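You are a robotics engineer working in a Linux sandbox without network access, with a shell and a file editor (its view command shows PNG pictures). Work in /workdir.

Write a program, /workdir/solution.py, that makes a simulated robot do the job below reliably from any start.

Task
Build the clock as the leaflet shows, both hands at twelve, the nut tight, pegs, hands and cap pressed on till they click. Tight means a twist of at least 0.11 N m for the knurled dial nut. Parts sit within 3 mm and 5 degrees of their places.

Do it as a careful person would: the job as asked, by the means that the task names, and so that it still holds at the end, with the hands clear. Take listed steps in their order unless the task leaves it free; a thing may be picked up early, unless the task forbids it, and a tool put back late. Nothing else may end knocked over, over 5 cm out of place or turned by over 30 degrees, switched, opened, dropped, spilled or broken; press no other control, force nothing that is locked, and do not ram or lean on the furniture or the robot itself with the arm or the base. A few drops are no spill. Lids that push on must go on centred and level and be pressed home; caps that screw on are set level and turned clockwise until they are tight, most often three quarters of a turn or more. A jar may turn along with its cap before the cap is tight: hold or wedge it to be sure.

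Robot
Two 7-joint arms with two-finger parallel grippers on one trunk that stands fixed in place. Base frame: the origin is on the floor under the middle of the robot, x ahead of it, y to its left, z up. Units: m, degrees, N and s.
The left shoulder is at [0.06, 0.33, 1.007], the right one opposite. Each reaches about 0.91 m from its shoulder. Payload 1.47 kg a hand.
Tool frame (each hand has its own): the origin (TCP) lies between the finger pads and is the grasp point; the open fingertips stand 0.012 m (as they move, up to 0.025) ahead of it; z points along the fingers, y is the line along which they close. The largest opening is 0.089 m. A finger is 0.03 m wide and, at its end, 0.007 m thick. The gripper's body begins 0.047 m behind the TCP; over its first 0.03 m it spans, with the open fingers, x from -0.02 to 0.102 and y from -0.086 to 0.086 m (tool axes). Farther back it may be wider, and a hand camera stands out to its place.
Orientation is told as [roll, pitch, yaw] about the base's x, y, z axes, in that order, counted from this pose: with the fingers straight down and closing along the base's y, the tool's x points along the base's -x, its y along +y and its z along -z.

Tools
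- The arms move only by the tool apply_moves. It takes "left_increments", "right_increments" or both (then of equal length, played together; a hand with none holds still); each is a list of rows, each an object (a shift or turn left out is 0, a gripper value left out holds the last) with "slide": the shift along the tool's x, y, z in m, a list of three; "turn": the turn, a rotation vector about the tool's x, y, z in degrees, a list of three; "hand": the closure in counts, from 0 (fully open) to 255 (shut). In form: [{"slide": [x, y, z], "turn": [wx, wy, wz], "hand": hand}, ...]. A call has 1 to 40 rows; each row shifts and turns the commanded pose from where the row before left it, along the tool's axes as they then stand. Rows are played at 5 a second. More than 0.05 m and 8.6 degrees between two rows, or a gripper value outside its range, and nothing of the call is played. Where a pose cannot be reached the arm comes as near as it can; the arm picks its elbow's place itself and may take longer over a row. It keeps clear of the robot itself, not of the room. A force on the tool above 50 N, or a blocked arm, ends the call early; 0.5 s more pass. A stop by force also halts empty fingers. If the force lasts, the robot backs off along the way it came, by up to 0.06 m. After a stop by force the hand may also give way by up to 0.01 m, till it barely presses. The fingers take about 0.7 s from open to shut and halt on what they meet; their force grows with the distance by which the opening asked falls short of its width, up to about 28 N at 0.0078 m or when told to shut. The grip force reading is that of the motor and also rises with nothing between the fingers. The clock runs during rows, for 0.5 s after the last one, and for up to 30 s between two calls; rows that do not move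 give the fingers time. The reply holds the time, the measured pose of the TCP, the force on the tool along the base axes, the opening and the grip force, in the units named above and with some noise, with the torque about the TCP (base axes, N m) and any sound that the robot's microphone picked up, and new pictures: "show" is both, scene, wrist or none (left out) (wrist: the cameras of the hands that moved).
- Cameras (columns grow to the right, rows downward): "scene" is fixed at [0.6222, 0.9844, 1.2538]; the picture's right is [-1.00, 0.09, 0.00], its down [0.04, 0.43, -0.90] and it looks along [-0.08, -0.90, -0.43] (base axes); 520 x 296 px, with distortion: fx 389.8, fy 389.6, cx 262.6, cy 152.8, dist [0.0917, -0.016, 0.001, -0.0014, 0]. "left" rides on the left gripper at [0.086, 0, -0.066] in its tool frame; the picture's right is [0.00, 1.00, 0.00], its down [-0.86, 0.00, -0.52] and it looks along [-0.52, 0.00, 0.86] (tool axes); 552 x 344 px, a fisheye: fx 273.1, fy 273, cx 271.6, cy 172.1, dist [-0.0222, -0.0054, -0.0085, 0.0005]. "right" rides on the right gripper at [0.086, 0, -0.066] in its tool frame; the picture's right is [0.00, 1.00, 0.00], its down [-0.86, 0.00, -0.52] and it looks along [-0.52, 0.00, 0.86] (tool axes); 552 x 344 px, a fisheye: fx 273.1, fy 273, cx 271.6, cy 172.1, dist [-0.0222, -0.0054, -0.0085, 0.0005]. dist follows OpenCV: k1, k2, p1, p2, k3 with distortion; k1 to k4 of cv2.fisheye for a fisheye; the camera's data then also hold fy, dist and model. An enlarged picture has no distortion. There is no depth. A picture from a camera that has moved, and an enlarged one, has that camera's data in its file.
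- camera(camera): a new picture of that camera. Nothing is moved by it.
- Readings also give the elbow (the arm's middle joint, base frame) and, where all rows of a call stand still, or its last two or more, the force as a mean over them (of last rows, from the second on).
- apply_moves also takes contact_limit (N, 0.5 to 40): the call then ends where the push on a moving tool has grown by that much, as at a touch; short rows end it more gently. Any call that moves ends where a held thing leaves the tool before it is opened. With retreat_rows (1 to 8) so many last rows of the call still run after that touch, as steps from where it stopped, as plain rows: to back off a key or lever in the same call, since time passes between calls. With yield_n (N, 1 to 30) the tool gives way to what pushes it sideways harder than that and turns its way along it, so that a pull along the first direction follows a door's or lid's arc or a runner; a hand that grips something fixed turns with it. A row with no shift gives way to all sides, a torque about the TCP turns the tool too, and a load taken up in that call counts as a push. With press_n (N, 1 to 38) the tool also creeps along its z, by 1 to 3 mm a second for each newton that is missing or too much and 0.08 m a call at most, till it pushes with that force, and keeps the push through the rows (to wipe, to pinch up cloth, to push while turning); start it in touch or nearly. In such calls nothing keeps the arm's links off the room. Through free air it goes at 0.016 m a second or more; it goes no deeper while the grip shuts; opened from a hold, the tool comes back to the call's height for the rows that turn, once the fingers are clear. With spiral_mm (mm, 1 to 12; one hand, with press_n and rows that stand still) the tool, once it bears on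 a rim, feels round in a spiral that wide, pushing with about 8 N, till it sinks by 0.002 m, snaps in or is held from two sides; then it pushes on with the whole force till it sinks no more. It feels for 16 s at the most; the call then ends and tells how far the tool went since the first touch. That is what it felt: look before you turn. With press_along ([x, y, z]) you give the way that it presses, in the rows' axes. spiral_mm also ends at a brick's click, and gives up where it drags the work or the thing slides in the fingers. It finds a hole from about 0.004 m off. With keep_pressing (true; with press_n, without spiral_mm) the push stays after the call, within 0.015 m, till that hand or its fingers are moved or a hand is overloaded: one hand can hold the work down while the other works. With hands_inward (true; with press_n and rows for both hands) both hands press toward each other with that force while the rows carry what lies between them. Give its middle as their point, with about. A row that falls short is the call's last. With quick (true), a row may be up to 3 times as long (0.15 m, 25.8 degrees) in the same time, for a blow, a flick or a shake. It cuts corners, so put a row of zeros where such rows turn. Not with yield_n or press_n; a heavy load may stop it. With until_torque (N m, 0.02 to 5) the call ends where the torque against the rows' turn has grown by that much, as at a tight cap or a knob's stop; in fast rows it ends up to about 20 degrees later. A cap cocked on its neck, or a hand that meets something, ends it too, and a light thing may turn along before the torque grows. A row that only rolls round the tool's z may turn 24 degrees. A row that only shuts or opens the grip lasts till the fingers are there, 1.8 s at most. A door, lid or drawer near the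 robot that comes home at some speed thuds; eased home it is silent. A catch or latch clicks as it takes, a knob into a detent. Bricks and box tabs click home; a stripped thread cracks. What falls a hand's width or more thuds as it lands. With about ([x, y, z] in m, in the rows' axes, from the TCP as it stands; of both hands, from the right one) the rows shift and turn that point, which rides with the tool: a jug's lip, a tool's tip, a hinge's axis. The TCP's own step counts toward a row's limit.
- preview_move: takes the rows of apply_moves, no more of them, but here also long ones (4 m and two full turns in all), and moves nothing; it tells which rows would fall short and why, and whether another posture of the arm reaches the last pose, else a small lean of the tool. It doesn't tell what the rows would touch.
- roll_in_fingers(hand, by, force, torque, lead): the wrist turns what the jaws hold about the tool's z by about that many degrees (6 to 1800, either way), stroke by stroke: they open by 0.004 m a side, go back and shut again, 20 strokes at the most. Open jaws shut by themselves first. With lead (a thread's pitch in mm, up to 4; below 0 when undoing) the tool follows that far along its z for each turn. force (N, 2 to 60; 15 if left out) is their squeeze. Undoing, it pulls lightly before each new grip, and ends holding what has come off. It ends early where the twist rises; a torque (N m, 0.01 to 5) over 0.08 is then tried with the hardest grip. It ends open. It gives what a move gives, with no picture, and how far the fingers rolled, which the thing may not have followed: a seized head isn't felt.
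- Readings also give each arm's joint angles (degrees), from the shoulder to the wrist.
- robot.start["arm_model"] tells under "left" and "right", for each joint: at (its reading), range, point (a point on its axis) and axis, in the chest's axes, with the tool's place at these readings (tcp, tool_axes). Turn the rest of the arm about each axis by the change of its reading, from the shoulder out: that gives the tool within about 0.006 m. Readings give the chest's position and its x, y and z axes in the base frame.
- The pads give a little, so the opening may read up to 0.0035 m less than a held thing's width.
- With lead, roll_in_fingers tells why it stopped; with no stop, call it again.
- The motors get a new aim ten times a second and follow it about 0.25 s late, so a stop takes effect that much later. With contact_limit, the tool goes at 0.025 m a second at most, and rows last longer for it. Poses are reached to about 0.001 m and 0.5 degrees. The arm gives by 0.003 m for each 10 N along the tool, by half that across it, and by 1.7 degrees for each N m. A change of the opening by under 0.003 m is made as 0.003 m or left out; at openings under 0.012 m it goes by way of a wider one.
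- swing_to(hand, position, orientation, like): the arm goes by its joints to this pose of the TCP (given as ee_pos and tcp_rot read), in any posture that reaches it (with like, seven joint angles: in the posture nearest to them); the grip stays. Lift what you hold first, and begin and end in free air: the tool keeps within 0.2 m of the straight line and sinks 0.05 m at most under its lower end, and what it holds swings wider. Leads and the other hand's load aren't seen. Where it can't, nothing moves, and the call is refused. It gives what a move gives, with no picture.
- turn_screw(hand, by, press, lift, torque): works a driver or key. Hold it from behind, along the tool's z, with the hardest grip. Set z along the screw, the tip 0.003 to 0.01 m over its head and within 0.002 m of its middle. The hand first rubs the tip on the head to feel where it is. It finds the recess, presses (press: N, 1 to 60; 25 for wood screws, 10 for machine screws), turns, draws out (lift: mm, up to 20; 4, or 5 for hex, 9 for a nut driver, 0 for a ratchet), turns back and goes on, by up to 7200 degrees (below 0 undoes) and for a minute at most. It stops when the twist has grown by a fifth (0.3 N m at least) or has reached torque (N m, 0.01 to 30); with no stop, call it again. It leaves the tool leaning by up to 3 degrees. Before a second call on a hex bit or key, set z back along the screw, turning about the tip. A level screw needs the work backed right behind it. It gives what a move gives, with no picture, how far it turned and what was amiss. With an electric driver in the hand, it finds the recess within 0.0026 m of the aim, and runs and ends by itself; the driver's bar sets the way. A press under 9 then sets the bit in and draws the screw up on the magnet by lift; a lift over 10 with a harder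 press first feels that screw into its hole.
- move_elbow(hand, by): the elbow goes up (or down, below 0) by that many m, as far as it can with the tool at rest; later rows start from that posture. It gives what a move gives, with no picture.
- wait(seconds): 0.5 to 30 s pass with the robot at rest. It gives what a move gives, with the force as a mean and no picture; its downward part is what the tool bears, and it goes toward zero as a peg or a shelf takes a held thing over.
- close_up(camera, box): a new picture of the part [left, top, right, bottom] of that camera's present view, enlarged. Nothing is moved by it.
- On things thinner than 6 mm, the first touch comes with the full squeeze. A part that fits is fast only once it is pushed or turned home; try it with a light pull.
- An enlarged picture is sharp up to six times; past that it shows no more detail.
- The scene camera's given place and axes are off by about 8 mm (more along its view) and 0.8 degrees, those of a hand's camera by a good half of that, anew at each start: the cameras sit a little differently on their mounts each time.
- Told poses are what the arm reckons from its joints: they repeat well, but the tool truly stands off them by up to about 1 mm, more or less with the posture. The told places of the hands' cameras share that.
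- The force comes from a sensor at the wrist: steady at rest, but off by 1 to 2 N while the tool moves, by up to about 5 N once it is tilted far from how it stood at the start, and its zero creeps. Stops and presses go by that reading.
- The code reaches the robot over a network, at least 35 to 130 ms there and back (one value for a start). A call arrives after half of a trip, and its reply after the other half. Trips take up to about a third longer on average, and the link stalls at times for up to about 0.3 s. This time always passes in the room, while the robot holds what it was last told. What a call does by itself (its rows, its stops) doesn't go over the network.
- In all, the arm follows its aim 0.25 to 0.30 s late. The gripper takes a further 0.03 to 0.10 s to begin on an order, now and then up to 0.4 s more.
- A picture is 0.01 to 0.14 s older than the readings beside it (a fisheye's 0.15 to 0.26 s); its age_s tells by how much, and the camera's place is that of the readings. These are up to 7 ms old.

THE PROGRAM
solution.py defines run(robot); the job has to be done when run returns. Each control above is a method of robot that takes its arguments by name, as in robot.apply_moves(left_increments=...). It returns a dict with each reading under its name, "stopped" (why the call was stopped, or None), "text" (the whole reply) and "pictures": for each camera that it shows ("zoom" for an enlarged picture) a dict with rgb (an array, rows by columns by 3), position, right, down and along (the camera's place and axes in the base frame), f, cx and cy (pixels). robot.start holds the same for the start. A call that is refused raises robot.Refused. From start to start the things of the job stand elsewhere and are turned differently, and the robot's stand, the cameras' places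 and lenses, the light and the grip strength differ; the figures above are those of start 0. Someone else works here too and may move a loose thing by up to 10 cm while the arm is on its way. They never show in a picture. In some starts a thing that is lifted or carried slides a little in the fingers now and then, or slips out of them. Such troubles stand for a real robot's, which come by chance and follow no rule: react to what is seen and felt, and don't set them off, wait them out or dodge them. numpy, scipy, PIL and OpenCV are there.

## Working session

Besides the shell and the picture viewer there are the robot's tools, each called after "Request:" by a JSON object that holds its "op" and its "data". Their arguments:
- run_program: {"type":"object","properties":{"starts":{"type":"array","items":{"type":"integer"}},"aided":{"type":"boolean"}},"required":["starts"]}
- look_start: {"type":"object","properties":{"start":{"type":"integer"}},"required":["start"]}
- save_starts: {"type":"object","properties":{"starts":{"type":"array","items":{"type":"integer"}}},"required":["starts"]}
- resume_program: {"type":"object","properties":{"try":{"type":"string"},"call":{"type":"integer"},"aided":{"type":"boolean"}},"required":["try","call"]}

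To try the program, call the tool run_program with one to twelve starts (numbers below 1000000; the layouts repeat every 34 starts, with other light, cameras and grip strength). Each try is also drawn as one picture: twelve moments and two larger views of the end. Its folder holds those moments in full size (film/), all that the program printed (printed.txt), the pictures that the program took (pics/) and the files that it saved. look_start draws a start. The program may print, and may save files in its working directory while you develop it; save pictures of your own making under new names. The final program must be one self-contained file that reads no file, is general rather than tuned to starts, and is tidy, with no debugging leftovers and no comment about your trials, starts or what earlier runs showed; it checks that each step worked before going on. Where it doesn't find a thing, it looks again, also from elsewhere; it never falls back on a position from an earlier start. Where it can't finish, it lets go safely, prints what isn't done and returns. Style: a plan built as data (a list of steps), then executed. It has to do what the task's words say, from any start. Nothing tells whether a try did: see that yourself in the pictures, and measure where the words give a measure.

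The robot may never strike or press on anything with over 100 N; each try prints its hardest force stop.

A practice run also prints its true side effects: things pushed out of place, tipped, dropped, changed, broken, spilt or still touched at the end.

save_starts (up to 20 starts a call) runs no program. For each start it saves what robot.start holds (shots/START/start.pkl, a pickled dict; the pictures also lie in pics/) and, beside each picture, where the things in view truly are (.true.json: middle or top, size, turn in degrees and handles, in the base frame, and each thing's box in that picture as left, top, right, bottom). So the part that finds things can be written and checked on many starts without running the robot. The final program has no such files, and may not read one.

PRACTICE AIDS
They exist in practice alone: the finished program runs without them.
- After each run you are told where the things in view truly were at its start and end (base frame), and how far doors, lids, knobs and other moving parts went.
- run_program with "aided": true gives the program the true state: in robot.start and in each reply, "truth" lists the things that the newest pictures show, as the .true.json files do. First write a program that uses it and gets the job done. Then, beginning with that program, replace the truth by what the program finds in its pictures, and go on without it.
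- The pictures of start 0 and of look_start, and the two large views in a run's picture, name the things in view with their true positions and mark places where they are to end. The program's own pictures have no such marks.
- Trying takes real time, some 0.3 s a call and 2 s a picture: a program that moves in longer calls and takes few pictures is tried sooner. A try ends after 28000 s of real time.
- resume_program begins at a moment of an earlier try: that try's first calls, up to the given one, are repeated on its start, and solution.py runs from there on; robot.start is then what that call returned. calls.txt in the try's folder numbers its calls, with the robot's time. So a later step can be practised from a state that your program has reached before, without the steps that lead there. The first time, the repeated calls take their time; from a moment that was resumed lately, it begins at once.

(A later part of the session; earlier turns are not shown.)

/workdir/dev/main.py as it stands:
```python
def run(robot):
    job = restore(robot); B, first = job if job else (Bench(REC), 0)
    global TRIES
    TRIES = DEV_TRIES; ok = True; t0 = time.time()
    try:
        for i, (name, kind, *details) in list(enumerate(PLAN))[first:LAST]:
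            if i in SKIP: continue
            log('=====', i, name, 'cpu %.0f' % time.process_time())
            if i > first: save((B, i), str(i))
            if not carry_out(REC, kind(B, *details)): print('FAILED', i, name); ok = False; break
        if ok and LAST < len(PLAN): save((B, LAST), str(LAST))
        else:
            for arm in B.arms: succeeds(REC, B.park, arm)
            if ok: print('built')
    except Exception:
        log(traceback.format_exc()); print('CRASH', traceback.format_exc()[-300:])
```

```bash
cd /workdir && cat src/c_parts.py
```

```text
# ---------------------------------------------------------------- the parts

# The kit's measures are in its own millimetres; their true size is taken from the case.
CASE_TOP, DIAL_TOP, TRAY_FLOOR, POCKET_FLOOR, MOVEMENT_TOP, SHAFT_TIP = 23.6, 27.4, 5.8, 5.8, 21.8, 58.5
DIAL_RADIUS, RING_RADIUS = 88.75, 60.0


def turned_part(*rings):
    """A convex piece with these (radius, height) rings."""
    return np.vstack([circle(*ring) for ring in rings])


def blade(half, root, shoulder, tip, thick):
    return np.array([[x, side * y, z] for x, y in ((root, half), (shoulder, half), (tip, 0.2))
                     for side in (-1, 1) for z in (0, thick)])


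def is_upright(pose):
    return pose.R[2, 2] > 0.9


def blobs(chart, field, size, least, spacing):
    smooth = chart.blurred(chart.drawn(field), size) * chart.valid
    return chart.points(peaks(smooth, least, spacing / chart.pitch))


def round_spots(chart, field, inside, outside, least):
    """Places where the field is higher on a circle than on a wider one, nearly all the way round."""
    smooth = chart.blurred(chart.drawn(field), 0.3 * (outside - inside))
    moved = lambda by: cv2.warpAffine(smooth, np.c_[np.eye(2), -by / chart.pitch], smooth.shape[::-1],
                                      borderMode=cv2.BORDER_REPLICATE)
    steps = np.sort([moved(inside * way) - moved(outside * way) for way in circle(1, count=12)[:, :2]], axis=0)
    return chart.points(peaks(steps[3:8].mean(axis=0) * chart.valid, least, inside / chart.pitch)[:24])


def best_heading(view, origins, probes, mm):
    """The level pose, of all headings about these origins, at which the probes read highest.

    A probe is a field, points of the part, and their weight. The origin is the middle of the first probe.
    """
    poses = [Pose(origin - R @ probes[0][1].mean(axis=0) * mm, R)
             for origin in origins for R in (spin(UP, heading) for heading in range(0, 360, 4))]
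    score = sum(weight * sample(field, view.pixels(np.array([pose(mm * points) for pose in poses]))).mean(axis=1)
                for field, points, weight in probes)
    return poses[int(np.argmax(score))], score.max()


def hanger_shown(view, case, mm):
    """The share of the red hanger and post that is seen where a case of this pose has them."""
    points = case(mm * np.vstack([circle(6, 5, 8) + [97, 0, 0], block((84, 88), (-2, 2), (31,))]))
    return np.mean(sample(view.tint("red"), view.pixels(points)) * view.unhidden(points))


class Part:
    """A kind of part: its shape, which stands on z = 0, and how to tell it in a picture."""

    name, colour, pieces = "", "", []
    rests = (TRAY_FLOOR, 0.0)      # heights at which it may lie
    spared = np.zeros((0, 3))      # points of it that the fingers keep off
    plain = 18.0                   # its likeness in a plain view
    side, keyed, soft = "right", False, False

    def __init__(self, mm):
        self.mm = mm

    def field(self, view):
        return view.tint(self.colour)

    def layers(self, view, pose):
        """Pairs of a field and the pieces whose outline shows in it."""
        return [(self.field(view), self.pieces)]

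    @property
    def extent(self):
        """The radius of a ball about its origin that holds it, with some room."""
        return np.linalg.norm(np.vstack(self.pieces), axis=1).max() * self.mm + 0.01

    def must_tip(self, pose):
        return not is_upright(pose)

    def convinces(self, views, pose):
        """Whether what was fitted is this part and not something like it."""
        return self.likeness(views, pose) > 0.4 * self.plain

    def solid(self, pose, pieces=None):
        return [pose(piece * self.mm) for piece in pieces or self.pieces]

    def chart(self, view, middle, height, half):
        pitch = max(0.35 * MM, 1 / view.scale_at(middle))
        return Chart(view, Pose(middle + height * self.mm * UP), half, pitch)

    def likeness(self, views, pose):
        """By how much the fields fall across the outline, summed along it."""
        total = 0.0
        for view in views:
            step = 1.5 * MM * view.scale_at(pose.p)
            for field, pieces in self.layers(view, pose):
                solid = self.solid(pose, pieces)
                ends, shares, normals = outline(view, solid, step)
                pixels = view.pixels(between(solid, ends, shares))
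                total += np.sum(sample(field, pixels - step * normals) - sample(field, pixels + step * normals))
        return total / len(views)

    def fit(self, views, pose, spread, **options):
        """The pose that fits the pictures, and how well; spread is along the pose's own axes (mm, degrees)."""
        def shape(pieces):
            return lambda x: self.solid(pose.nudged(x), pieces)

        spread = np.maximum(spread, 1e-3) * np.repeat([MM, np.pi / 180], 3)
        sights = [(view, field, shape(pieces)) for view in views for field, pieces in self.layers(view, pose)]
        x, quality = fit_outline(sights, np.zeros(6), spread, **options)
        return pose.nudged(x), quality

    def fit_at_rest(self, views, pose):
        """Like fit, for a part that lies somewhere; its height is free only if there are several views."""
        upright, several = np.abs(pose.R[2]) > 0.7, len(views) > 1
        return self.fit(views, pose, np.r_[np.where(upright, 3.0 * several, 3.0),
                                           np.where(upright, 8.0, 1.5 * several)])

    def sightings(self, views, middle, half, rests, tries, may_rest=lambda pose, rest: True):
        """The poses at which the part may lie about a point of the table, each with its quality, the best first."""
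        guesses = [guess for rest in rests for guess in self.guesses(views[-1], middle + rest * self.mm * UP, half)
                   if may_rest(guess, rest)]
        groups = []
        for guess in sorted(guesses, key=lambda guess: -self.likeness(views, guess)):
            group = next((group for group in groups if apart(group[0].p, guess.p) < 0.011), None)
            groups.append([guess]) if group is None else group.append(guess)
        merit = lambda fit: fit[1] * self.likeness(views, fit[0])
        return sorted((max((self.fit_at_rest(views, guess) for guess in group[:tries]), key=merit)
                       for group in groups[:12]), key=merit, reverse=True)


class Movement(Part):
    name, colour, width, height = "movement", "red", 51.0, 16.0
    side, keyed, plain = "left", True, 42.0
    body = block((-28.5, 28.5), (-25.5, 25.5), (0, 16))
    label = block((18.4, 29.2), (-10.4, 10.4), (15.9, 16))
    tab = block((28, 39.7), (-9.4, 9.4), (0, 5.7))
    shaft = [cylinder(3.6, 16, 30), cylinder(2.7, 30, 39), turned_part((1.6, 39), (1.6, 52), (1.1, 52.5))]
    pieces = [body, label, tab, *shaft]

    def layers(self, view, pose):
        return [(self.field(view), [self.label, self.tab]), (view.light, self.shaft)]

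    def guesses(self, view, floor, half):
        red, brass = self.field(view), view.tint("wood", ("grey",))
        chart, found = self.chart(view, floor, 16, half + 0.025), []
        probes = [(red, block((20, 24, 28), (-8, 0, 8), (16,)), 1), (red, block((32, 38), (-7, 7), (5,)), 0.5),
                  (red, block((20, 26), (-14, 14), (16,)), -0.5), (red, block((14,), (-8, 0, 8), (16,)), -0.5),
                  (brass, circle(2.8, 22, 6), 0.7), (brass, circle(15, 16, 8), -1)]
        for spot in blobs(chart, red, 5 * MM, 0.3, 0.02)[:4]:
            origins = spot + MM * block(range(-9, 10, 3), range(-9, 10, 3), (0,))
            pose, score = best_heading(view, origins, probes, self.mm)
            found += [pose] * int(score > 1.0)
        return found


class Sleeve(Part):
    """The movement's white sleeve, seen against the dial's sun or against brass."""

    pieces = [cylinder(2.7, 37, 45), cylinder(1.6, 45, SHAFT_TIP)]

    def field(self, view):
        return view.tint("grey", ("yellow",))


class Dial(Part):
    name, side, thickness = "dial", "left", 3.8
    rests, pieces = (38.6,), [cylinder(DIAL_RADIUS, 0, thickness)]
    holes = ring_places(np.array([0, 0, thickness, RING_RADIUS, 0]))

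    def fit_holes(self, view, pose, spread=(20, 20, 20, 5, 5, 10)):
        """Its pose from its twelve holes, starting from a guess."""
        holes, spread, x = self.holes * self.mm, np.array(spread) * np.repeat([MM, np.pi / 180], 3), np.zeros(6)
        for slack in (0.014, 0.003):
            face = pose.nudged(x) @ Pose(self.thickness * self.mm * UP)
            seen = dark_holes(Chart(view, face, 0.1, 0.3 * MM), 2.9 * self.mm)
            hours, found = match(pose.nudged(x)(holes), seen, slack)
            if len(hours) < 6:
                raise Trouble("the dial is not where it should be")
            misses = lambda x: (view.pixels(pose.nudged(x)(holes[hours])) - view.pixels(seen[found])).ravel()
            x = least_squares(lambda x: np.r_[misses(x), x / spread], x, x_scale=spread, loss="soft_l1").x
        return pose.nudged(x)

    def guesses(self, view, floor, half):
        holes = dark_holes(Chart(view, Pose(floor + self.thickness * self.mm * UP), half, 0.5 * MM), 2.9 * self.mm)
        found = []
        for ring in rings_among(holes, 8):
            headings = ring[4] + np.arange(0, 360, 30)
            scores = [self.signs_of_twelve(view, ring, heading) for heading in headings]
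            log('twelve', np.round(scores, 2))
            if max(scores) > 0.4:
                middle = view.pose.p + (ring[:3] - view.pose.p) * RING_RADIUS * self.mm / ring[3]
                found.append(Pose(middle - self.thickness * self.mm * UP, spin(UP, headings[np.argmax(scores)])))
        return found

    @staticmethod
    def signs_of_twelve(view, ring, heading):
        """How plainly the rim has a dark notch at this heading and the blue wave opposite."""
        rim = ring[:3] + ring[3] * 84 / RING_RADIUS * np.array([level(heading + turn)
                                                                for turn in (0, -7, 7, 155, 180, 205)])
        seen, pixels = view.unhidden(rim), view.pixels(rim)
        light, blue = sample(view.light, pixels), sample(view.tint("blue", ("grey",)), pixels) * seen
        return max(light[1:3].min() - light[0], 0) * seen[:3].all() + blue[3:].mean()


class RoundPart(Part):
    radius, height, contrast = 0.0, 0.0, 0.25

    @property
    def pieces(self):
        return [cylinder(self.radius, 0, self.height)]

    @property
    def width(self):
        return 2 * self.radius

    def guesses(self, view, floor, half):
        chart = self.chart(view, floor, self.height / 2, half)
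        spots = round_spots(chart, self.field(view), (self.radius - 2) * self.mm,
                            (self.radius + 2.5) * self.mm, self.contrast)
        return [Pose(spot - self.height / 2 * self.mm * UP) for spot in spots]

    def centred(self, view, spot, floor, height, axis):
        """The pose with its z along the axis whose middle is so high, on the line of sight to the spot."""
        middle = view.on_plane(view.pixels(spot), floor + height * self.mm * UP)
        return Pose(middle - self.height / 2 * self.mm * axis, axes_about(axis, UP))

    def on_its_side(self, view, spot, floor):
        return [self.centred(view, spot, floor, self.radius, level(heading)) for heading in range(0, 360, 15)]


class RubberWasher(RoundPart):
    name, radius, height, rests, contrast = "rubber washer", 12.0, 1.8, (14.5, TRAY_FLOOR, 0.0), 0.12
    side, soft = "left", True

    def field(self, view):
        return -view.light


class BrassWasher(RoundPart):
    name, radius, height, rests = "brass washer", 9.9, 1.6, (14.5, TRAY_FLOOR, 0.0)
    side, plain = "left", 28.0

    def field(self, view):
        return view.warmth


class Nut(RoundPart):
    name, radius, height, plain = "nut", 9.6, 7.9, 27.0

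    def field(self, view):
        return view.warmth


class Cap(RoundPart):
    name, colour, radius, height = "cap", "yellow", 6.0, 9.0


class Peg(RoundPart):
    """Its origin is under the head, and its z runs from the stem to the head."""

    radius, height, stem, socket = 6.0, 9.5, 12.0, 14.0
    pieces = [turned_part((6, 0), (6, 8.6), (5.1, 9.5)), turned_part((1.3, -12), (2.35, -10.9), (2.35, 0))]

    def __init__(self, mm, colour):
        self.mm, self.colour, self.name = mm, colour, colour + " peg"

    def must_tip(self, pose):
        return abs(pose.R[2, 2]) > 0.7

    def layers(self, view, pose):
        return [(self.field(view), self.pieces[:1] if is_upright(pose) else self.pieces)]

    def convinces(self, views, pose):
        """The cap has no stem, and a hand's blade is longer than one."""
        axis = pose(block((0,), (0,), (4, -9.5, -19, -27)) * self.mm)
        head, stem, *beyond = np.median([sample(self.field(view), view.pixels(axis)) for view in views], axis=0)
        return super().convinces(views, pose) and (is_upright(pose) or stem > 0.4 * head > min(beyond))

    def guesses(self, view, floor, half):
        found = []
        for spot in blobs(self.chart(view, floor, self.radius, half), self.field(view), 3 * MM, 0.3, 0.008)[:10]:
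            found += self.on_its_side(view, spot, floor) + [
                self.centred(view, spot, floor, self.socket + self.height / 2, UP),
                self.centred(view, spot, floor, self.height / 2, -UP)]
        return found


class Hand(RoundPart):
    """Its origin is under the hub, and its x runs along the blade."""

    blade, keyed, plain, spared = None, True, 45.0, block(range(12, 31, 3), (0,), (2,))

    @property
    def pieces(self):
        return [cylinder(self.radius, 0, self.height), self.blade]

    def guesses(self, view, floor, half):
        field, found = self.field(view), []
        along = np.linspace(12, self.blade[:, 0].max() - 8, 6)
        probes = [(field, circle(self.radius - 2, self.height / 2, 8), 1), (field, block(along, (0,), (1,)), 1),
                  (field, block(along[2:], (-8, 8), (1,)), -1), (field, circle(self.radius + 4, 3, 8)[1:], -1)]
        for spot in blobs(self.chart(view, floor, self.height / 2, half), field, 4 * MM, 0.25, 0.012)[:6]:
            pose, score = best_heading(view, spot + MM * block((-3, 0, 3), (-3, 0, 3), (0,)), probes, self.mm)
            found += [pose] * int(score > 0.7)
        return found


class HourHand(Hand):
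    name, colour, radius, height, blade = "hour hand", "red", 7.9, 7.0, blade(3.8, 5, 25, 33.3, 2.4)


class MinuteHand(Hand):
    name, colour, radius, height, blade = "minute hand", "blue", 6.75, 6.3, blade(2.9, 5, 43, 51, 1.5)
```

```bash
cd /workdir && ls; ls dev; cat dev/build.py; cat dev/lg.sh; cat dev/sh.py; ls runs 2>/dev/null | tail -20
```

```text
dev
pics
runs
shots
solution.py
src
start0
v
_cal.py
base.py
build.py
cal1.py
cal2.pkl
cal2.py
cal3.py
cal4.pkl
cal4.py
cl.py
col1.py
col2.py
col3.py
dim1.py
dim2.py
e1.py
e2.py
e3.py
e4.py
e5.py
ed.py
f1.py
grid.py
head.py
hook.py
kin.py
lg.sh
load.py
main.py
mont.py
mv.py
mv1.py
p1.py
p2.py
pos1.py
q1.py
q2.py
rec.py
replay.py
s1.py
s2.py
s3.py
s4.py
sh.py
show1.py
show2.py
show3.py
show4.py
show5.py
sz.py
t1.py
t2.py
tr.py
truth.py
x1.py
x10.py
x11.py
x12.py
x13.py
x14.py
x2.py
x3.py
x4.py
x5.py
x6.py
x7.py
x8.py
x9.py
xlib.py
y1.py
"""build.py [run:state ...]: dev build of solution.py; env LAST, TRIES, MAIN"""
import sys,glob,base64,zlib,pickle,re,os
sys.path.insert(0,'/workdir/dev'); os.chdir('/workdir')
from load import stream
parts=['dev/head.py']+sorted(glob.glob('src/*.py'))+['dev/rec.py','dev/hook.py']
text=''.join(open(f).read() for f in parts); states=[]
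for a in sys.argv[1:]:
    r,k=a.split(':'); d='runs/'+r if os.path.isdir('runs/'+r) else glob.glob(f'runs/{r}*')[0]
    raw=open(f'{d}/state_{k}.pkl','rb').read()
    own,n=map(int,re.findall(r'\[(\d+) \d+s\] SAVED %s call (\d+)'%k,open(d+'/log.txt').read())[-1])
    R=[c[2] for c in stream(d+'/calls.pkl')[:own+1] if 'left_ee_pos' in c[2]][-1]
    states.append((list(R['left_ee_pos'])+list(R['right_ee_pos'])+[R['time']/1000],base64.b64encode(zlib.compress(raw)).decode()))
    print('resume',d[5:],'call',n,'of',len(open(d+'/calls.txt').read().splitlines()))
text+='\nSKIP = %s'%os.environ.get('SKIP','()')+'\nSTATES = %r\nLAST = %s\nDEV_TRIES = %s\n'%(states,os.environ.get('LAST',99),os.environ.get('TRIES',3))+open(os.environ.get('MAIN','dev/main.py')).read()
compile(text,'solution.py','exec'); open('solution.py','w').write(text)
#!/bin/bash
# lg.sh run [from-step] : the log without spot lines
d=$(ls -d /workdir/runs/$1* | head -1); [ -d /workdir/runs/$1 ] && d=/workdir/runs/$1
awk -v s="===== ${2:-} " 'BEGIN{p=(s=="=====  ")} index($0,s){p=1} p' $d/log.txt | grep -v "  spot\|SAVED" | cut -c1-${W:-170} | head -${3:-200}
"""sh.py run [first last] [n] [size]: montage of the debug pictures"""
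import sys; sys.path.insert(0,'/workdir/dev')
from load import *
d=rundir(sys.argv[1]); a=sys.argv[2:]
lo,hi=(int(a[0]),int(a[1])) if a else (0,10**6)
fs=[f for f in sorted(glob.glob(d+'/d[0-9]*.jpg')) if lo<=int(os.path.basename(f)[1:5])<=hi and (len(a)<5 or any(w in f for w in a[4].split(',')))]
ims=[]
for f in fs[:40]:
    im=cv2.imread(f)[:,:,::-1].copy(); cv2.putText(im,os.path.basename(f)[1:-4],(4,22),0,0.8,(255,255,0),2); ims.append(im)
print(len(fs)); grid(ims,int(a[2]) if len(a)>2 else 4,'/workdir/v/a.png',int(a[3]) if len(a)>3 else 400)
041_start4
041_start5
042_start12
042_start4
042_start6
042_start7
042_start8
042_start9
043_start10
043_start12
043_start13
043_start14
043_start15
043_start16
043_start17
043_start2
043_start3
043_start4
043_start6
043_start8
```

```bash
cd /workdir && cat src/b_calib.py; cat dev/replay.py; cat dev/tr.py; cat dev/cl.py
```

```text
# ---------------------------------------------------------------- holes

def brightness(rgb):
    return np.log(rgb.mean(axis=-1) + 15.0)


def dark_holes(chart, radius):
    """The middles of round dark spots of about this radius on an even, lighter ground."""
    light = chart.blurred(brightness(chart.rgb), 0.25 * MM)
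    depth = chart.blurred(light, 2.0 * radius) - chart.blurred(light, 0.5 * radius)
    spokes = circle(1.0, count=24)[:, :2]
    size, found = radius / chart.pitch, []
    for middle in peaks(depth * chart.valid, 0.15, size)[:150]:
        around = middle + 1.6 * size * spokes
        ground = sample(light, around)
        if sample(chart.valid, around).min() < 0.5 or np.percentile(ground, 15) - sample(light, middle[None]) < 0.3:
            continue
        plain, width = -np.exp(light), size
        for _ in range(2):
            offsets, _ = falling_edges(plain, middle + width * spokes, spokes, 0.5 * size)
            terms, kept = np.column_stack([spokes, np.ones(len(spokes))]), np.ones(len(spokes), bool)
            for _ in range(3):
                change = np.linalg.lstsq(terms[kept], offsets[kept], rcond=None)[0]
                misfit = np.abs(offsets - terms @ change)
                kept = misfit <= np.percentile(misfit, 75)
            middle, width = middle + change[:2], width + change[2]
        if 0.7 < width / size < 1.35 and np.median(misfit) < 0.08 * size:
            found.append(middle)
    return chart.points(np.reshape(found, (-1, 2)))


def ring_places(ring):
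    """The twelve places of a ring given as x, y, z, radius and heading of the first place."""
    return ring[:3] + ring[3] * np.array([level(ring[4] - 30 * hour) for hour in range(12)])


def rings_among(holes, least=9):
    """Level rings of twelve places, of about the clock's size, on which enough of the holes lie."""
    flat, rings = holes[:, 0] + 1j * holes[:, 1], []
    hours = np.exp(2j * np.pi * np.arange(12) / 12)
    for a in flat:
        for b in flat[(abs(flat - a) > 0.024) & (abs(flat - a) < 0.042)]:
            spoke = (b - a) / (hours[1] - 1)
            middle = a - spoke
            if any(abs(middle - complex(*ring[:2])) < 0.02 for ring in rings):
                continue
            for slack in (0.006, 0.003):
                gaps = abs((middle + spoke * hours)[:, None] - flat)
                seen = gaps.min(axis=1) < slack
                if seen.sum() < least:
                    break
                terms = np.column_stack([np.ones(seen.sum()), hours[seen]])
                middle, spoke = np.linalg.lstsq(terms, flat[gaps.argmin(axis=1)[seen]], rcond=None)[0]
            else:
                rings.append(np.array([middle.real, middle.imag, holes[0, 2], abs(spoke),
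                                       np.degrees(np.angle(spoke))]))
    return rings


def match(places, holes, slack):
    """Pairs of places and holes that lie near each other: their two lists of indices."""
    if not len(holes):
        return np.zeros(0, int), np.zeros(0, int)
    gaps = np.linalg.norm(places[:, None] - holes, axis=2)
    near = np.nonzero(gaps.min(axis=1) < slack)[0]
    return near, gaps.argmin(axis=1)[near]


# ---------------------------------------------------------------- calibration

# Straight stretches of a finger's outline: tool x, distance from the pad, distance from the tip.
FINGER_EDGES = MM * np.array([[[-14.62, -0.05, -28.0], [-14.62, -0.05, -8.0]],
                              [[-9.0, -0.06, -1.44], [9.0, -0.06, -1.44]],
                              [[15.55, 3.0, -2.24], [15.55, 6.2, -2.24]],
                              [[15.86, 6.89, -11.0], [15.86, 6.89, -6.0]]])


def on_finger(points, opening, sign):
    return (points + [0.0, opening / 2, tip_reach(opening)]) * [1, sign, 1]


def finger_marks(view, opening, reach):
    """Pixels on the fingers' straight edges: (finger, edge, pixels) for each edge that is seen."""
    dark = -cv2.GaussianBlur(view.rgb.mean(axis=2), (0, 0), 0.8)
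    marks = []
    for sign in (-1, 1):
        inside = view.pixels(on_finger(MM * np.array([0.0, 4.0, -12.0]), opening, sign))
        for edge in FINGER_EDGES:
            pixels = view.pixels(on_finger(np.linspace(*edge, 8), opening, sign))
            if not view.shows(pixels, 12).all():
                continue
            normal = unit((pixels[-1] - pixels[0]) @ [[0, 1], [-1, 0]])
            normal *= np.sign(normal @ (pixels.mean(axis=0) - inside))
            offsets, slopes = falling_edges(dark, pixels, np.tile(normal, (8, 1)), reach)
            pixels = pixels + offsets[:, None] * normal
            good = (slopes > 10) & (sample(dark, pixels - 4 * normal) > -70)
            marks.append((sign, edge, pixels[good]))
    return marks


def solve_mount(arm, ring, sightings, finger_views):
    """Fits the camera's error on its mount, and the ring, to the holes and the fingers seen."""
    told_mount = arm.told_mount

    def misfits(x, marks):
        error, places = x[5:11], ring_places(x[:5])
        parts = [(view.pixels(places[hours], told.nudged(error)) - pixels).ravel() / 2
                 for view, told, hours, pixels in sightings]
        parts.append(error / np.repeat([6 * MM, 0.008], 3))
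        for (view, opening), change, seen in zip(finger_views, x[11:], marks):
            parts.append([change / (0.03 * MM if opening > WIDEST - MM else 0.3 * MM)])
            for sign, edge, pixels in seen:
                a, b = view.pixels(on_finger(edge, opening + change, sign), told_mount.nudged(error))
                parts.append((pixels - a) @ unit((b - a) @ [[0, 1], [-1, 0]]))
        return np.concatenate(parts)

    x, marks = np.r_[ring, arm.mount_error, np.zeros(len(finger_views))], [[] for _ in finger_views]
    steps = np.r_[[MM] * 4, 1.0, [MM] * (len(x) - 5)]
    for reach in (2.5 * MM, 1.0 * MM, 0.4 * MM, None):
        x = least_squares(misfits, x, x_scale=steps, loss="soft_l1", args=(marks,)).x
        if reach:
            for view, _ in finger_views:
                view.pose = told_mount.nudged(x[5:11])
            marks = [finger_marks(view, opening + change, reach * view.f / 0.11)
                     for (view, opening), change in zip(finger_views, x[11:])]
    count = sum(len(pixels) for seen in marks for _, _, pixels in seen)
    left = np.abs(misfits(x, marks))
    holes = sum(pixels.size for _, _, _, pixels in sightings)
    if count < 80 or np.percentile(left[:holes], 95) > 1.5 or np.median(left[holes:]) > 0.6:
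        raise Trouble("the camera's place on the hand is unsure")
    return x[:5], x[5:11]


def calibrate(arm, ring):
    """Finds how the camera sits on the hand, and returns the case's ring of holes."""
    bearing, sightings, finger_views = arm.bearing(ring[:3]), [], []
    for shift, distance, swing, tilt in ((0.0, 0.30, 0, 25), (0.05, 0.26, 0, 25), (-0.05, 0.26, 0, 25),
                                         (0.0, 0.26, 30, 35), (0.0, 0.26, -30, 35), (0.0, 0.20, 0, 25)):
        arm.move(arm.aim(ring[:3] + shift * level(bearing + 90), distance, bearing + swing, tilt), rest=3)
        picture = arm.picture(arm.pose.local(ring[:3]), 0.085)
        told = told_pose(picture)
        arm.told_mounts.append(arm.pose.inverse() @ told)
        view = View(picture, told.nudged(arm.mount_error))
        holes = dark_holes(Chart(view, Pose(ring[:3]), 0.11, 0.3 * MM), 0.042 * ring[3])
        for seen in rings_among(holes, 7)[:1]:
            seen[4] = ring[4] + wrap(seen[4] - ring[4], 30)
            hours, found = match(ring_places(seen), holes, 2 * MM)
            sightings.append((view, told, hours, view.pixels(holes[found])))
    for opening, sides, radius in ((0.014, [0], 0.025), (0.044, [0], 0.04), (WIDEST, [-1, 1], 0.03)):
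        arm.jaws(opening)
        for side in sides:
            middle = [0.0, side * opening / 2, tip_reach(opening) - 0.008]
            finger_views.append((arm.hand_view(middle, radius), arm.opening))
    if len(sightings) < 4:
        raise Trouble("the case's holes are not seen well enough")
    ring, arm.mount_error = solve_mount(arm, ring, sightings, finger_views)
    return ring
"""replay recorded replies from a saved state"""
import sys,re; sys.path.insert(0,'/workdir/dev')
from load import *
g=program(); globals().update({k:v for k,v in g.items() if k!='__name__'})
np.set_printoptions(precision=2,suppress=True,linewidth=190)
mm3=lambda v: np.round(np.asarray(v)*1000,1).tolist()
pstr=lambda pose:(mm3(pose.p), np.round(Rotation.from_matrix(pose.R).as_rotvec(degrees=True), 1).tolist())
g.update(trace=lambda *a:None,traced=lambda:"",log=lambda *a:None,show=lambda *a:None,keep=lambda *a,**k:None,mm3=mm3,pstr=pstr)
class End(Exception): pass
class Fake:
    class Refused(Exception): pass
    def __init__(s,C,i): s.C=C; s.i=i; s.start=C[0][2]
    def __getattr__(s,name):
        if name.startswith('__'): raise AttributeError(name)
        def call(**kw):
            s.i+=1
            if s.i>=len(s.C) or s.C[s.i][0]!=name: raise End(s.i)
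            r=dict(s.C[s.i][2]); r['pictures']={c:dict(p,rgb=rgb(p)) for c,p in r['pictures'].items() if c=='zoom'}
            return r
        return call
def bench(run,k):
    d=rundir(run); own=int(re.findall(r'\[(\d+) \d+s\] SAVED %s call'%k,open(d+'/log.txt').read())[-1])
    F=Fake(calls(d),own); sys.modules['sol']._rec=lambda:F
    B=pickle.load(open(f'{d}/state_{k}.pkl','rb'))[1][0]
    for a in B.arms: a.__dict__.setdefault('shades',dict(PALETTE))
    return B,F
def view_at(B,C,i):
    """the view of the close_up that is call i"""
    name,kw,r=C[i]; arm=getattr(B,kw['camera']); p=r['pictures']['zoom']; p=dict(p,rgb=rgb(p))
    arm.read([c[2] for c in C[:i+1] if 'left_ee_pos' in c[2]][-1])
    return arm,View(p,told_pose(p).nudged(arm.mount_error),arm.grey,[(arm.pose,arm.opening)],arm.shades)
def topview(pose,part,things,tool=None,opening=0,size=400):
    im=np.zeros((size,size,3),np.uint8); px=lambda P:np.round(size/2-(P-pose.p)[...,[1,0]]*size/0.08).astype(np.int32)
    z0=np.vstack(part.solid(pose))[:,2].min()
    for P in things[np.argsort(things[:,2])]:
        h=(P[2]-z0)*1000; c=cv2.applyColorMap(np.uint8([[np.clip(h*9,0,255)]]),cv2.COLORMAP_JET)[0,0][::-1].tolist()
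        cv2.rectangle(im,px(P)-3,px(P)+3,c,-1)
    for s in part.solid(pose): cv2.polylines(im,[cv2.convexHull(px(s))],True,(255,255,255),1)
    if tool is not None:
        for b in finger_boxes(opening)[[0,3]]: cv2.polylines(im,[cv2.convexHull(px(tool(block(*b.T))))],True,(255,0,255),1)
    return im
"""tr.py run [word]: the reply at each trouble"""
import sys,re; sys.path.insert(0,'/workdir/dev')
from load import *
for d in sorted(glob.glob(f'/workdir/runs/{sys.argv[1]}*')):
    T=[(int(n),t) for n,t in re.findall(r'\[(\d+) \d+s\] TROUBLE (.*)',open(d+'/log.txt').read()) if len(sys.argv)<3 or sys.argv[2] in t]
    if not T: continue
    C=stream(d+'/calls.pkl')
    for n,t in T[:int(sys.argv[3]) if len(sys.argv)>3 else 9]:
        name,kw,r=C[n]; s=kw.get('hand') or kw.get('camera') or ('left' if 'left_increments' in kw else 'right')
        print(d[-11:],n,t[:40],r.get(s+'_ee_pos'),r.get(s+'_tcp_rot'),np.round(r.get(s+'_joint angles',[])).astype(int).tolist(),re.findall(r'\(row.*\)',r['text']))
"""cl.py run first last: calls in brief"""
import sys; sys.path.insert(0,'/workdir/dev')
from load import *
C=calls(sys.argv[1])
for i in range(int(sys.argv[2]),min(int(sys.argv[3])+1,len(C))):
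    n,kw,r=C[i]; s=kw.get('hand') or ('left' if 'left_increments' in kw else 'right' if 'right_increments' in kw else None)
    if s is None: print(i,n); continue
    o={k:(np.round(v,3).tolist() if not isinstance(v,(str,bool)) else v) for k,v in kw.items() if 'increments' not in k and k!='hand' and (k!='like' or 'refused' in r)}
    if n=='swing_to' and 'refused' not in r: o={}
    print(i,n[:5],s[0],len(kw.get(s+'_increments',[])),o or '',*([r['refused']] if 'refused' in r else [r[s+'_ee_pos'],r[s+'_tcp_rot'],'F',r[s+'_force'],'w',r[s+'_opening'],*([np.round(r[s+'_joint angles']).astype(int).tolist()] if len(sys.argv)>4 else []),(r['stopped'] or '')[:50]]))
```

```bash
cd /workdir && W=170 dev/lg.sh 043_start2 3 60; python dev/sh.py 043_start2 0 100000 6 300
```

```text
[63 75s] ===== 3 put the movement in the case cpu 6
[79 93s] inspect movement ([483.4, 358.3, 748.6], [0.4, -0.5, 5.4]) tilt 1 0.68 58.8
[79 93s] relocate  gap 28.5
[84 99s] close [0.2, 0.1, 0.0] 0.49 w 55.9 cost 0.15 ([0.1, -0.1, 22.9], [-179.6, 2.5, 0.8])
[89 107s] picked [0.2, 0.3, -0.5] w 58.4 [ 0.1 -0.2  0.2] 27.3
[94 115s] laid [483.4, 435.1, 752.0] worth 7.9 [0.0, -0.3, 9.8]
[108 132s] inspect movement ([483.2, 429.7, 756.0], [6.3, -0.6, 6.2]) tilt 6 0.4 46.6
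[121 146s] inspect movement ([483.2, 429.4, 756.5], [5.3, -0.3, 4.8]) tilt 5 0.43 47.3
[135 160s] inspect movement ([483.4, 430.0, 755.5], [5.9, -0.9, 3.7]) tilt 6 0.48 46.7
[192 232s] inspect movement ([483.5, 429.6, 755.4], [5.3, -0.6, 4.2]) tilt 5 0.45 45.2
[206 246s] inspect movement ([483.8, 429.2, 753.9], [4.9, -1.6, 4.6]) tilt 5 0.44 44.5
[224 274s] TROUBLE no movement is found
[233 288s] clock right [-0.1, 0.3, 0.0] 7.44
[234 288s] sits ([0.0, 0.2, 0.1], [-0.0, -0.0, 1.7]) 0.01 -0.2
[250 307s] inspect movement ([483.5, 429.8, 755.1], [5.2, -0.8, 3.8]) tilt 5 0.43 45.3
[267 328s] inspect movement ([483.5, 430.0, 755.4], [5.6, -0.8, 3.7]) tilt 6 0.5 46.2
[270 332s] close [0.1, -1.2, -0.1] 0.33 w 55.9 cost 0.28 ([-11.9, 0.0, 31.9], [-169.7, -2.0, -40.8])
[274 339s] picked [1.5, 0.1, 5.1] w 48.8 [ 0.   0.3 12.2] 26.5
[274 339s] TROUBLE the movement is not in the fingers
[285 355s] clock right [0.5, -0.3, 0.0] 7.42
[286 355s] sits ([0.0, 0.2, 0.1], [-0.0, -0.0, 2.0]) 0.01 -0.3
[299 370s] inspect movement ([486.2, 424.6, 755.4], [6.3, -0.7, 5.7]) tilt 6 0.45 49.0
[315 387s] inspect movement ([486.4, 424.6, 754.2], [5.5, -1.1, 3.8]) tilt 6 0.49 47.4
[335 410s] inspect movement ([486.2, 424.5, 754.9], [5.4, -1.2, 4.0]) tilt 6 0.53 50.8
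[338 414s] close [0.3, -0.5, 0.0] 0.39 w 55.9 cost 0.28 ([-11.9, 0.0, 31.9], [-170.1, -1.9, -40.2])
[342 421s] picked [0.1, 0.2, 0.4] w 59.7 [-0.1 -1.3  3.2] 28.0
[342 421s] TROUBLE the movement is not in the fingers
[353 436s] clock right [-0.4, 0.2, 0.0] 7.43
[354 436s] sits ([0.0, 0.4, 0.1], [-0.0, -0.0, 3.8]) 0.02 0.3
[366 449s] inspect movement ([486.5, 424.2, 755.0], [5.8, -0.9, 4.5]) tilt 6 0.5 50.1
[369 453s] close [0.6, -0.4, 0.0] 0.38 w 55.9 cost 1.28 ([-11.9, 0.0, 31.9], [-169.6, -2.0, -40.4])
[374 460s] picked [0.0, -0.3, 0.2] w 59.7 [ 0.  -0.1  0.1] 28.0
[374 460s] TROUBLE the movement is not in the fingers
[385 476s] clock right [-0.3, 0.3, 0.0] 7.46
[386 476s] sits ([0.2, 0.4, 0.4], [-0.0, 0.0, 3.0]) 0.03 0.2
[398 490s] inspect movement ([487.0, 423.4, 755.4], [5.7, -0.6, 4.4]) tilt 6 0.53 50.3
[398 490s] relocate  gap 163.0
[404 497s] close [0.0, -1.3, -0.1] 0.21 w 55.9 cost 0.15 ([0.2, -0.8, 22.9], [-174.0, -12.1, 1.8])
[404 497s] TROUBLE the movement has moved
60
```

View /workdir/v/a.png

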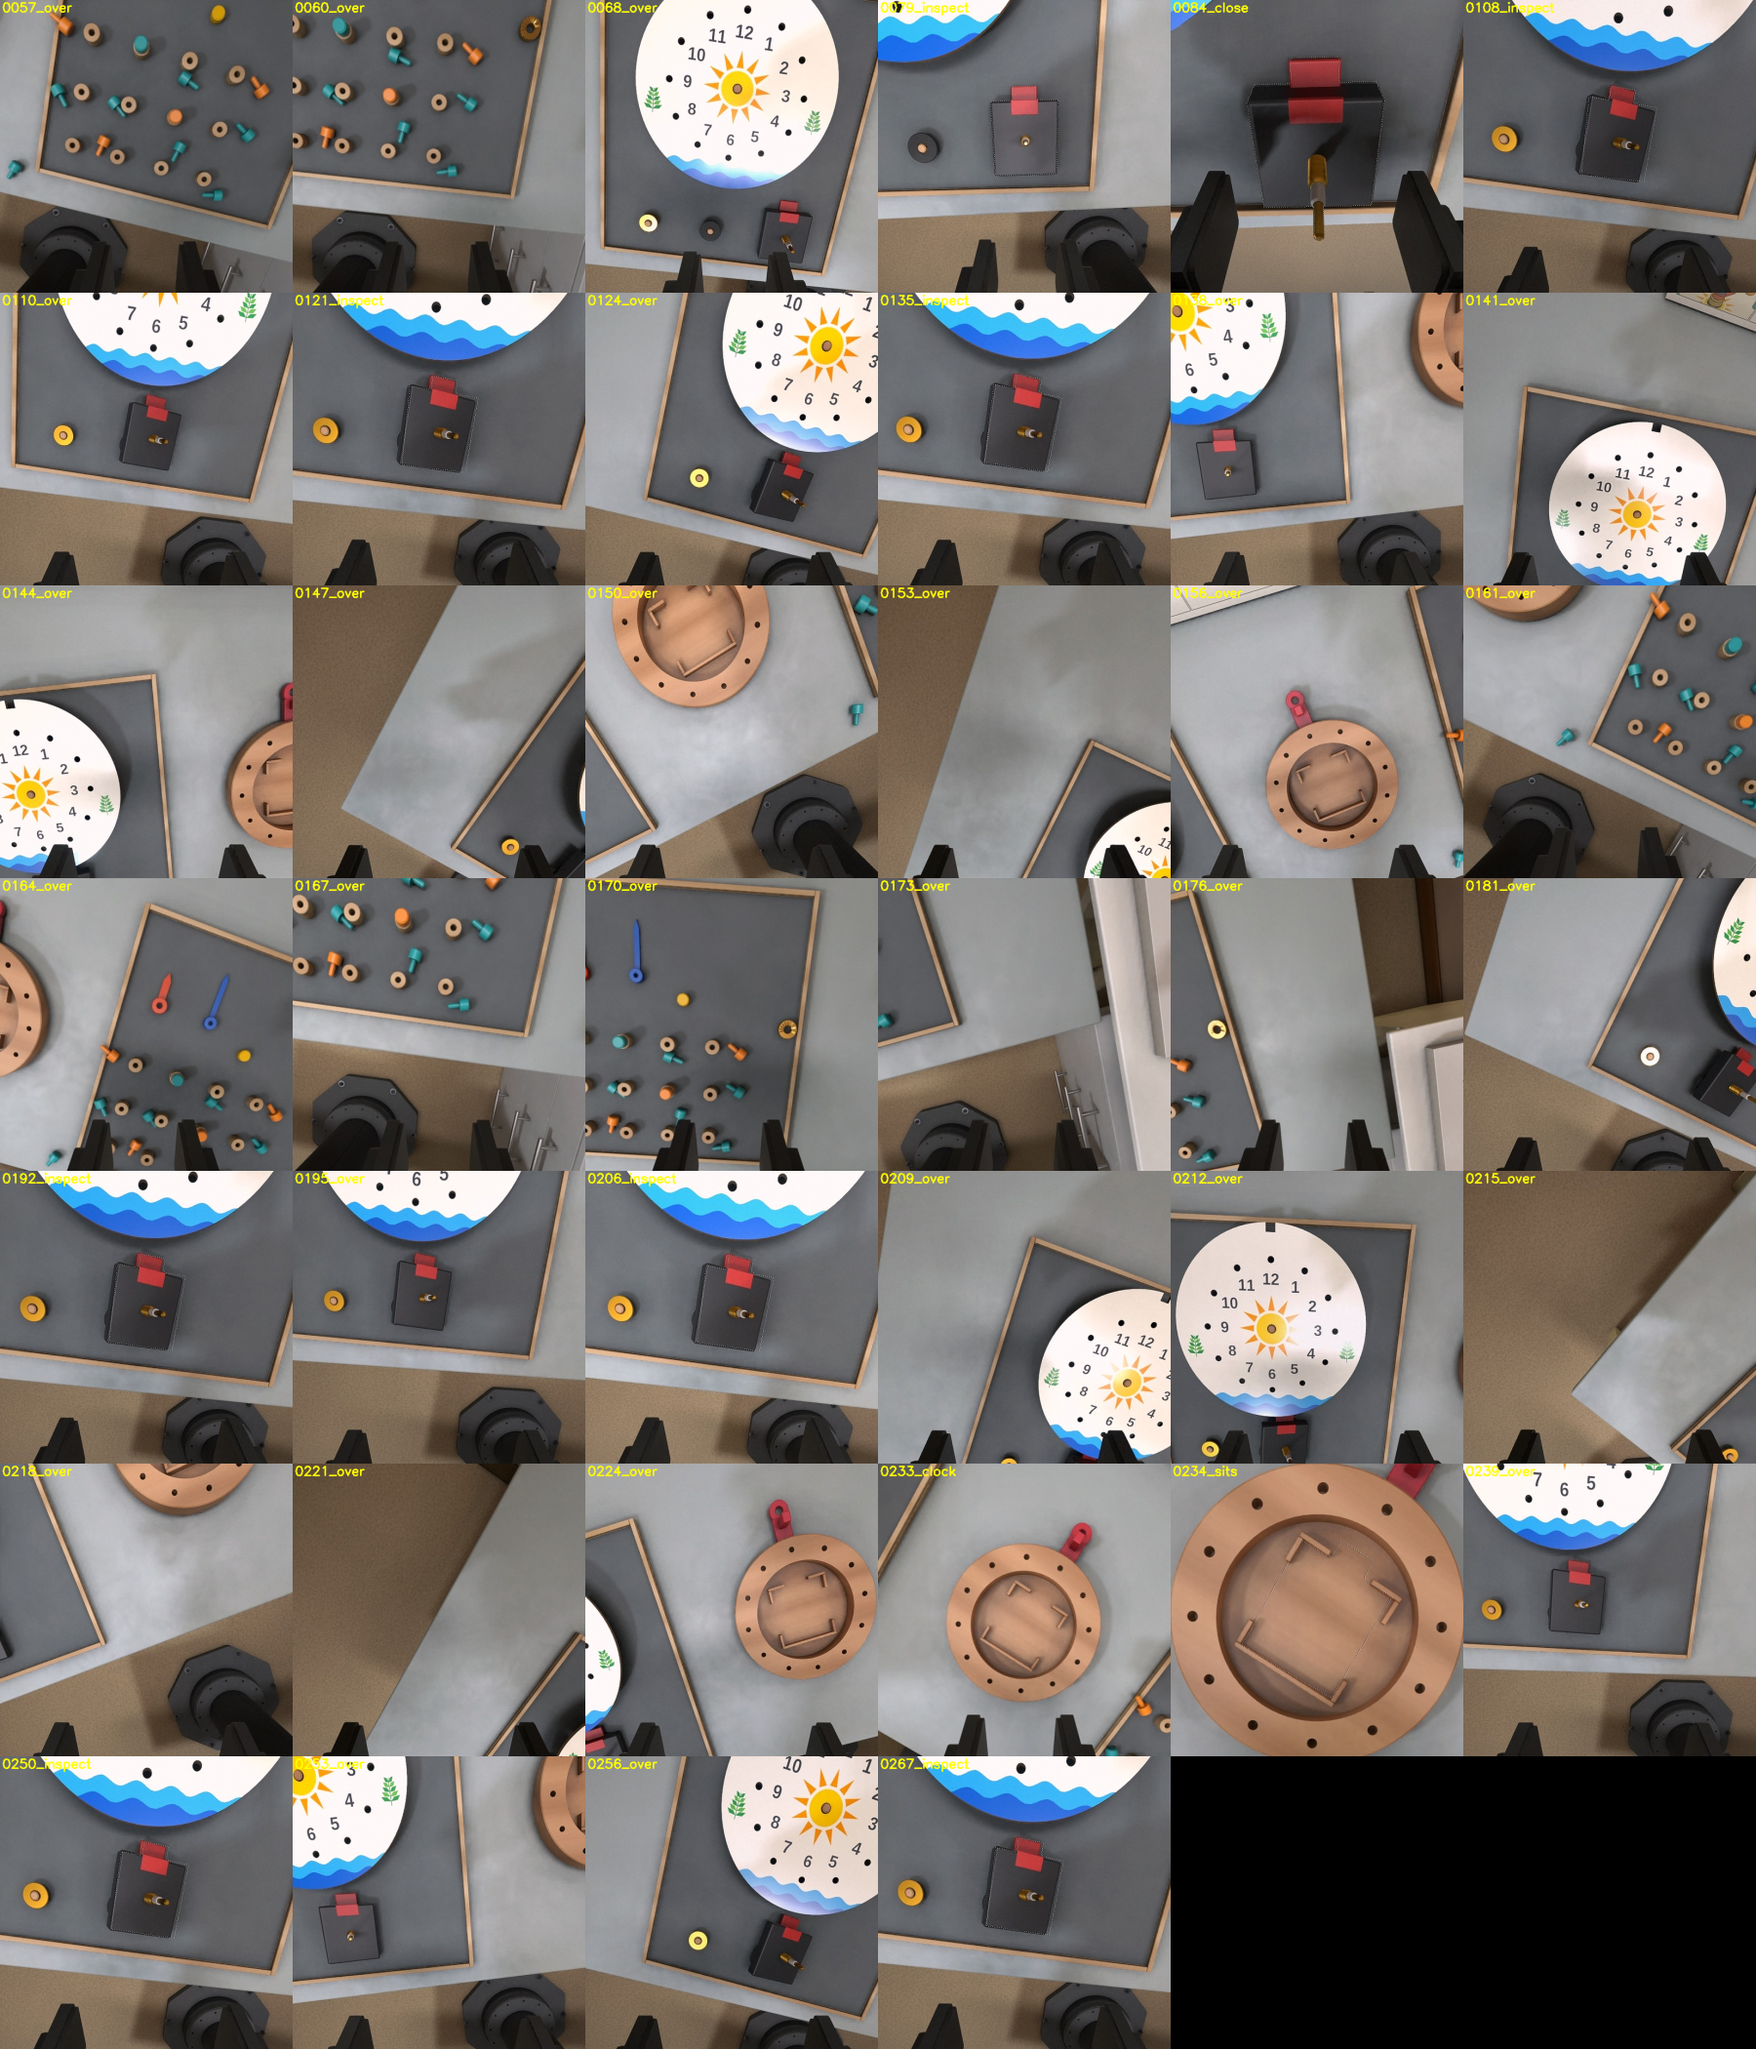

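```bash
cd /workdir && grep -n "=====\|TROUBLE" runs/043_start13/log.txt | cut -c1-120; W=190 dev/lg.sh 043_start13 | tail -50; python dev/tr.py 043_start13
```

```text
1:[0 0s] ===== 0 find the case cpu 0
4:[54 60s] ===== 1 look over the pegs cpu 4
30:[60 69s] ===== 2 clear the table round the case cpu 5
43:[63 72s] ===== 3 put the movement in the case cpu 6
54:[103 124s] ===== 4 put the rubber washer on the shaft cpu 8
215:[237 294s] TROUBLE a place cannot be looked at
239:[297 377s] ===== 5 put the dial on cpu 17
256:[341 450s] ===== 6 press an orange peg in at 12 cpu 19
273:[390 507s] ===== 7 press an orange peg in at 3 cpu 20
283:[415 539s] TROUBLE the orange peg is not in the fingers
290:[447 580s] TROUBLE the orange peg is not in the fingers
297:[477 616s] TROUBLE the orange peg is not in the fingers
304:[509 656s] TROUBLE the orange peg is not in the fingers
311:[540 695s] TROUBLE the orange peg is not in the fingers
[325 424s] watch ([0.1, 0.2, 0.0], [0.0, 0.0, 0.0])
[330 431s] feel [0.0, 0.0, 0.0] [0.4, -0.3, 0.3] through 2.0
[331 431s] hanger 0.45
[341 450s] clock right [0.9, 0.2, 0.0] 2.76
[341 450s] sits ([0.0, 0.0, 0.3], [-0.0, 0.2, -0.0])
[341 450s] ===== 6 press an orange peg in at 12 cpu 19
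[355 465s] inspect orange peg ([560.8, -275.3, 755.2], [1.1, -0.4, 89.5]) tilt 1 1.0 27.6
[358 468s] close [0.5, -0.2, 0.0] 1.0 w 12.3 cost 0.00 ([-14.1, 0.0, 27.7], [-120.1, 106.3, -26.0])
[363 475s] picked [-0.2, 0.0, -0.4] w 12.4 [-1.2  1.3  0.9] 27.7
[368 481s] hole [[0.8, -0.2, 0.0]]
[369 481s] in hand [-0.1, -0.1, 0.0] [-0.   0.1 -0. ] 0.82
[371 484s] face -0.4
[375 490s] feel [0.0, 0.0, 0.0] [-0.1, 0.1, 8.9] through 10.7
[382 499s] press 0:-0 3:-0 4:2.3 6:3.2 9:4.5 11:5.1 12:5.6 12:8.7 [-0.6, 0.1, -8.7] True
[389 507s] clock right [-0.6, -0.2, 0.0] 2.67
[390 507s] sits ([0.4, -0.3, -0.7], [0.0, -0.0, 0.4]) 0.54 29.0
[390 507s] ===== 7 press an orange peg in at 3 cpu 20
[404 522s] inspect orange peg ([643.6, -197.1, 746.2], [43.4, -82.8, 42.8]) tilt 91 0.89 40.8
[404 522s] relocate  gap 0.2
[410 532s] close [1.0, -0.3, 0.0] 1.0 w 22.1 cost 1.62 ([-12.9, -1.3, 25.3], [79.6, 48.6, -49.5])
[415 539s] picked [-0.1, -0.2, 1.1] w 10.4 [-0.3 -0.1  1.1] 28.1
[415 539s] TROUBLE the orange peg is not in the fingers
[424 552s] clock right [0.2, -0.1, 0.0] 2.64
[425 552s] sits ([0.0, 0.0, 0.0], [0.0, 0.0, 0.0]) 0.0 0.0
[436 564s] inspect orange peg ([644.0, -194.0, 746.7], [53.8, -78.5, 53.4]) tilt 91 0.9 41.3
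[436 564s] relocate  gap -0.5
[442 573s] close [0.1, -0.1, 0.0] 1.0 w 22.1 cost 1.01 ([12.0, 1.3, 24.3], [-68.8, 68.9, 69.6])
[447 580s] picked [0.6, -0.6, 1.2] w 10.4 [-0.3 -1.2  1.6] 27.6
[447 580s] TROUBLE the orange peg is not in the fingers
[456 590s] clock right [-0.2, -0.1, 0.0] 2.65
[457 590s] sits ([0.0, 0.0, 0.0], [0.0, 0.0, 0.0]) 0.0 0.0
[468 602s] inspect orange peg ([648.5, -192.7, 746.5], [45.5, -82.4, 44.9]) tilt 91 0.91 41.4
[468 602s] relocate  gap -0.5
[474 612s] close [0.4, 0.5, 0.0] 0.95 w 22.1 cost 1.04 ([12.0, 1.3, 24.3], [-68.6, 68.6, 69.7])
[477 616s] picked [0.9, -0.5, 1.7] w 10.4 [ 0.9 -1.1  2.8] 28.7
[477 616s] TROUBLE the orange peg is not in the fingers
[486 628s] clock right [0.1, 0.1, 0.0] 2.66
[487 628s] sits ([0.0, 0.0, 0.0], [0.0, 0.0, 0.0]) 0.0 0.0
[498 640s] inspect orange peg ([652.0, -190.4, 746.3], [39.6, -84.1, 39.4]) tilt 90 0.88 41.7
[498 640s] relocate  gap -0.3
[504 649s] close [0.7, -0.2, 0.0] 1.0 w 22.1 cost 1.42 ([-12.4, -1.3, 24.9], [74.7, 59.2, -59.8])
[509 656s] picked [1.0, -0.5, 2.1] w 10.0 [ 0.5 -0.9  2.4] 27.9
[509 656s] TROUBLE the orange peg is not in the fingers
[518 668s] clock right [-0.1, 0.1, 0.0] 2.67
[519 668s] sits ([0.0, 0.0, 0.0], [0.0, 0.0, 0.0]) 0.0 0.0
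[530 680s] inspect orange peg ([654.9, -188.7, 746.7], [40.3, -83.3, 40.2]) tilt 90 0.91 41.5
[530 680s] relocate  gap -0.5
[536 689s] close [0.1, 0.3, 0.0] 0.96 w 22.1 cost 1.06 ([12.0, 1.3, 24.4], [-69.3, 69.2, 69.3])
[540 695s] picked [0.7, -0.3, 1.4] w 10.4 [-0.7 -0.5  2.3] 27.7
[540 695s] TROUBLE the orange peg is not in the fingers
043_start13 237 a place cannot be looked at None None [] []
043_start13 415 the orange peg is not in the fingers [0.6453, -0.1965, 0.7757] [0.1, 26.9, -34.8] [5, 56, 2, 63, 16, 82, -144] []
043_start13 447 the orange peg is not in the fingers [0.6341, -0.1891, 0.7722] [-0.2, 0.0, 158.5] [15, 37, -1, 98, 1, 44, 34] []
043_start13 477 the orange peg is not in the fingers [0.6403, -0.1852, 0.7725] [-0.5, 0.5, 147.5] [15, 38, -1, 97, 1, 44, 46] []
043_start13 509 the orange peg is not in the fingers [0.6495, -0.186, 0.7755] [0.1, 12.7, -39.8] [8, 46, 3, 82, 8, 61, -134] []
043_start13 540 the orange peg is not in the fingers [0.6471, -0.1802, 0.7725] [0.0, 0.1, 141.5] [14, 40, 1, 94, -1, 46, 54] []
```

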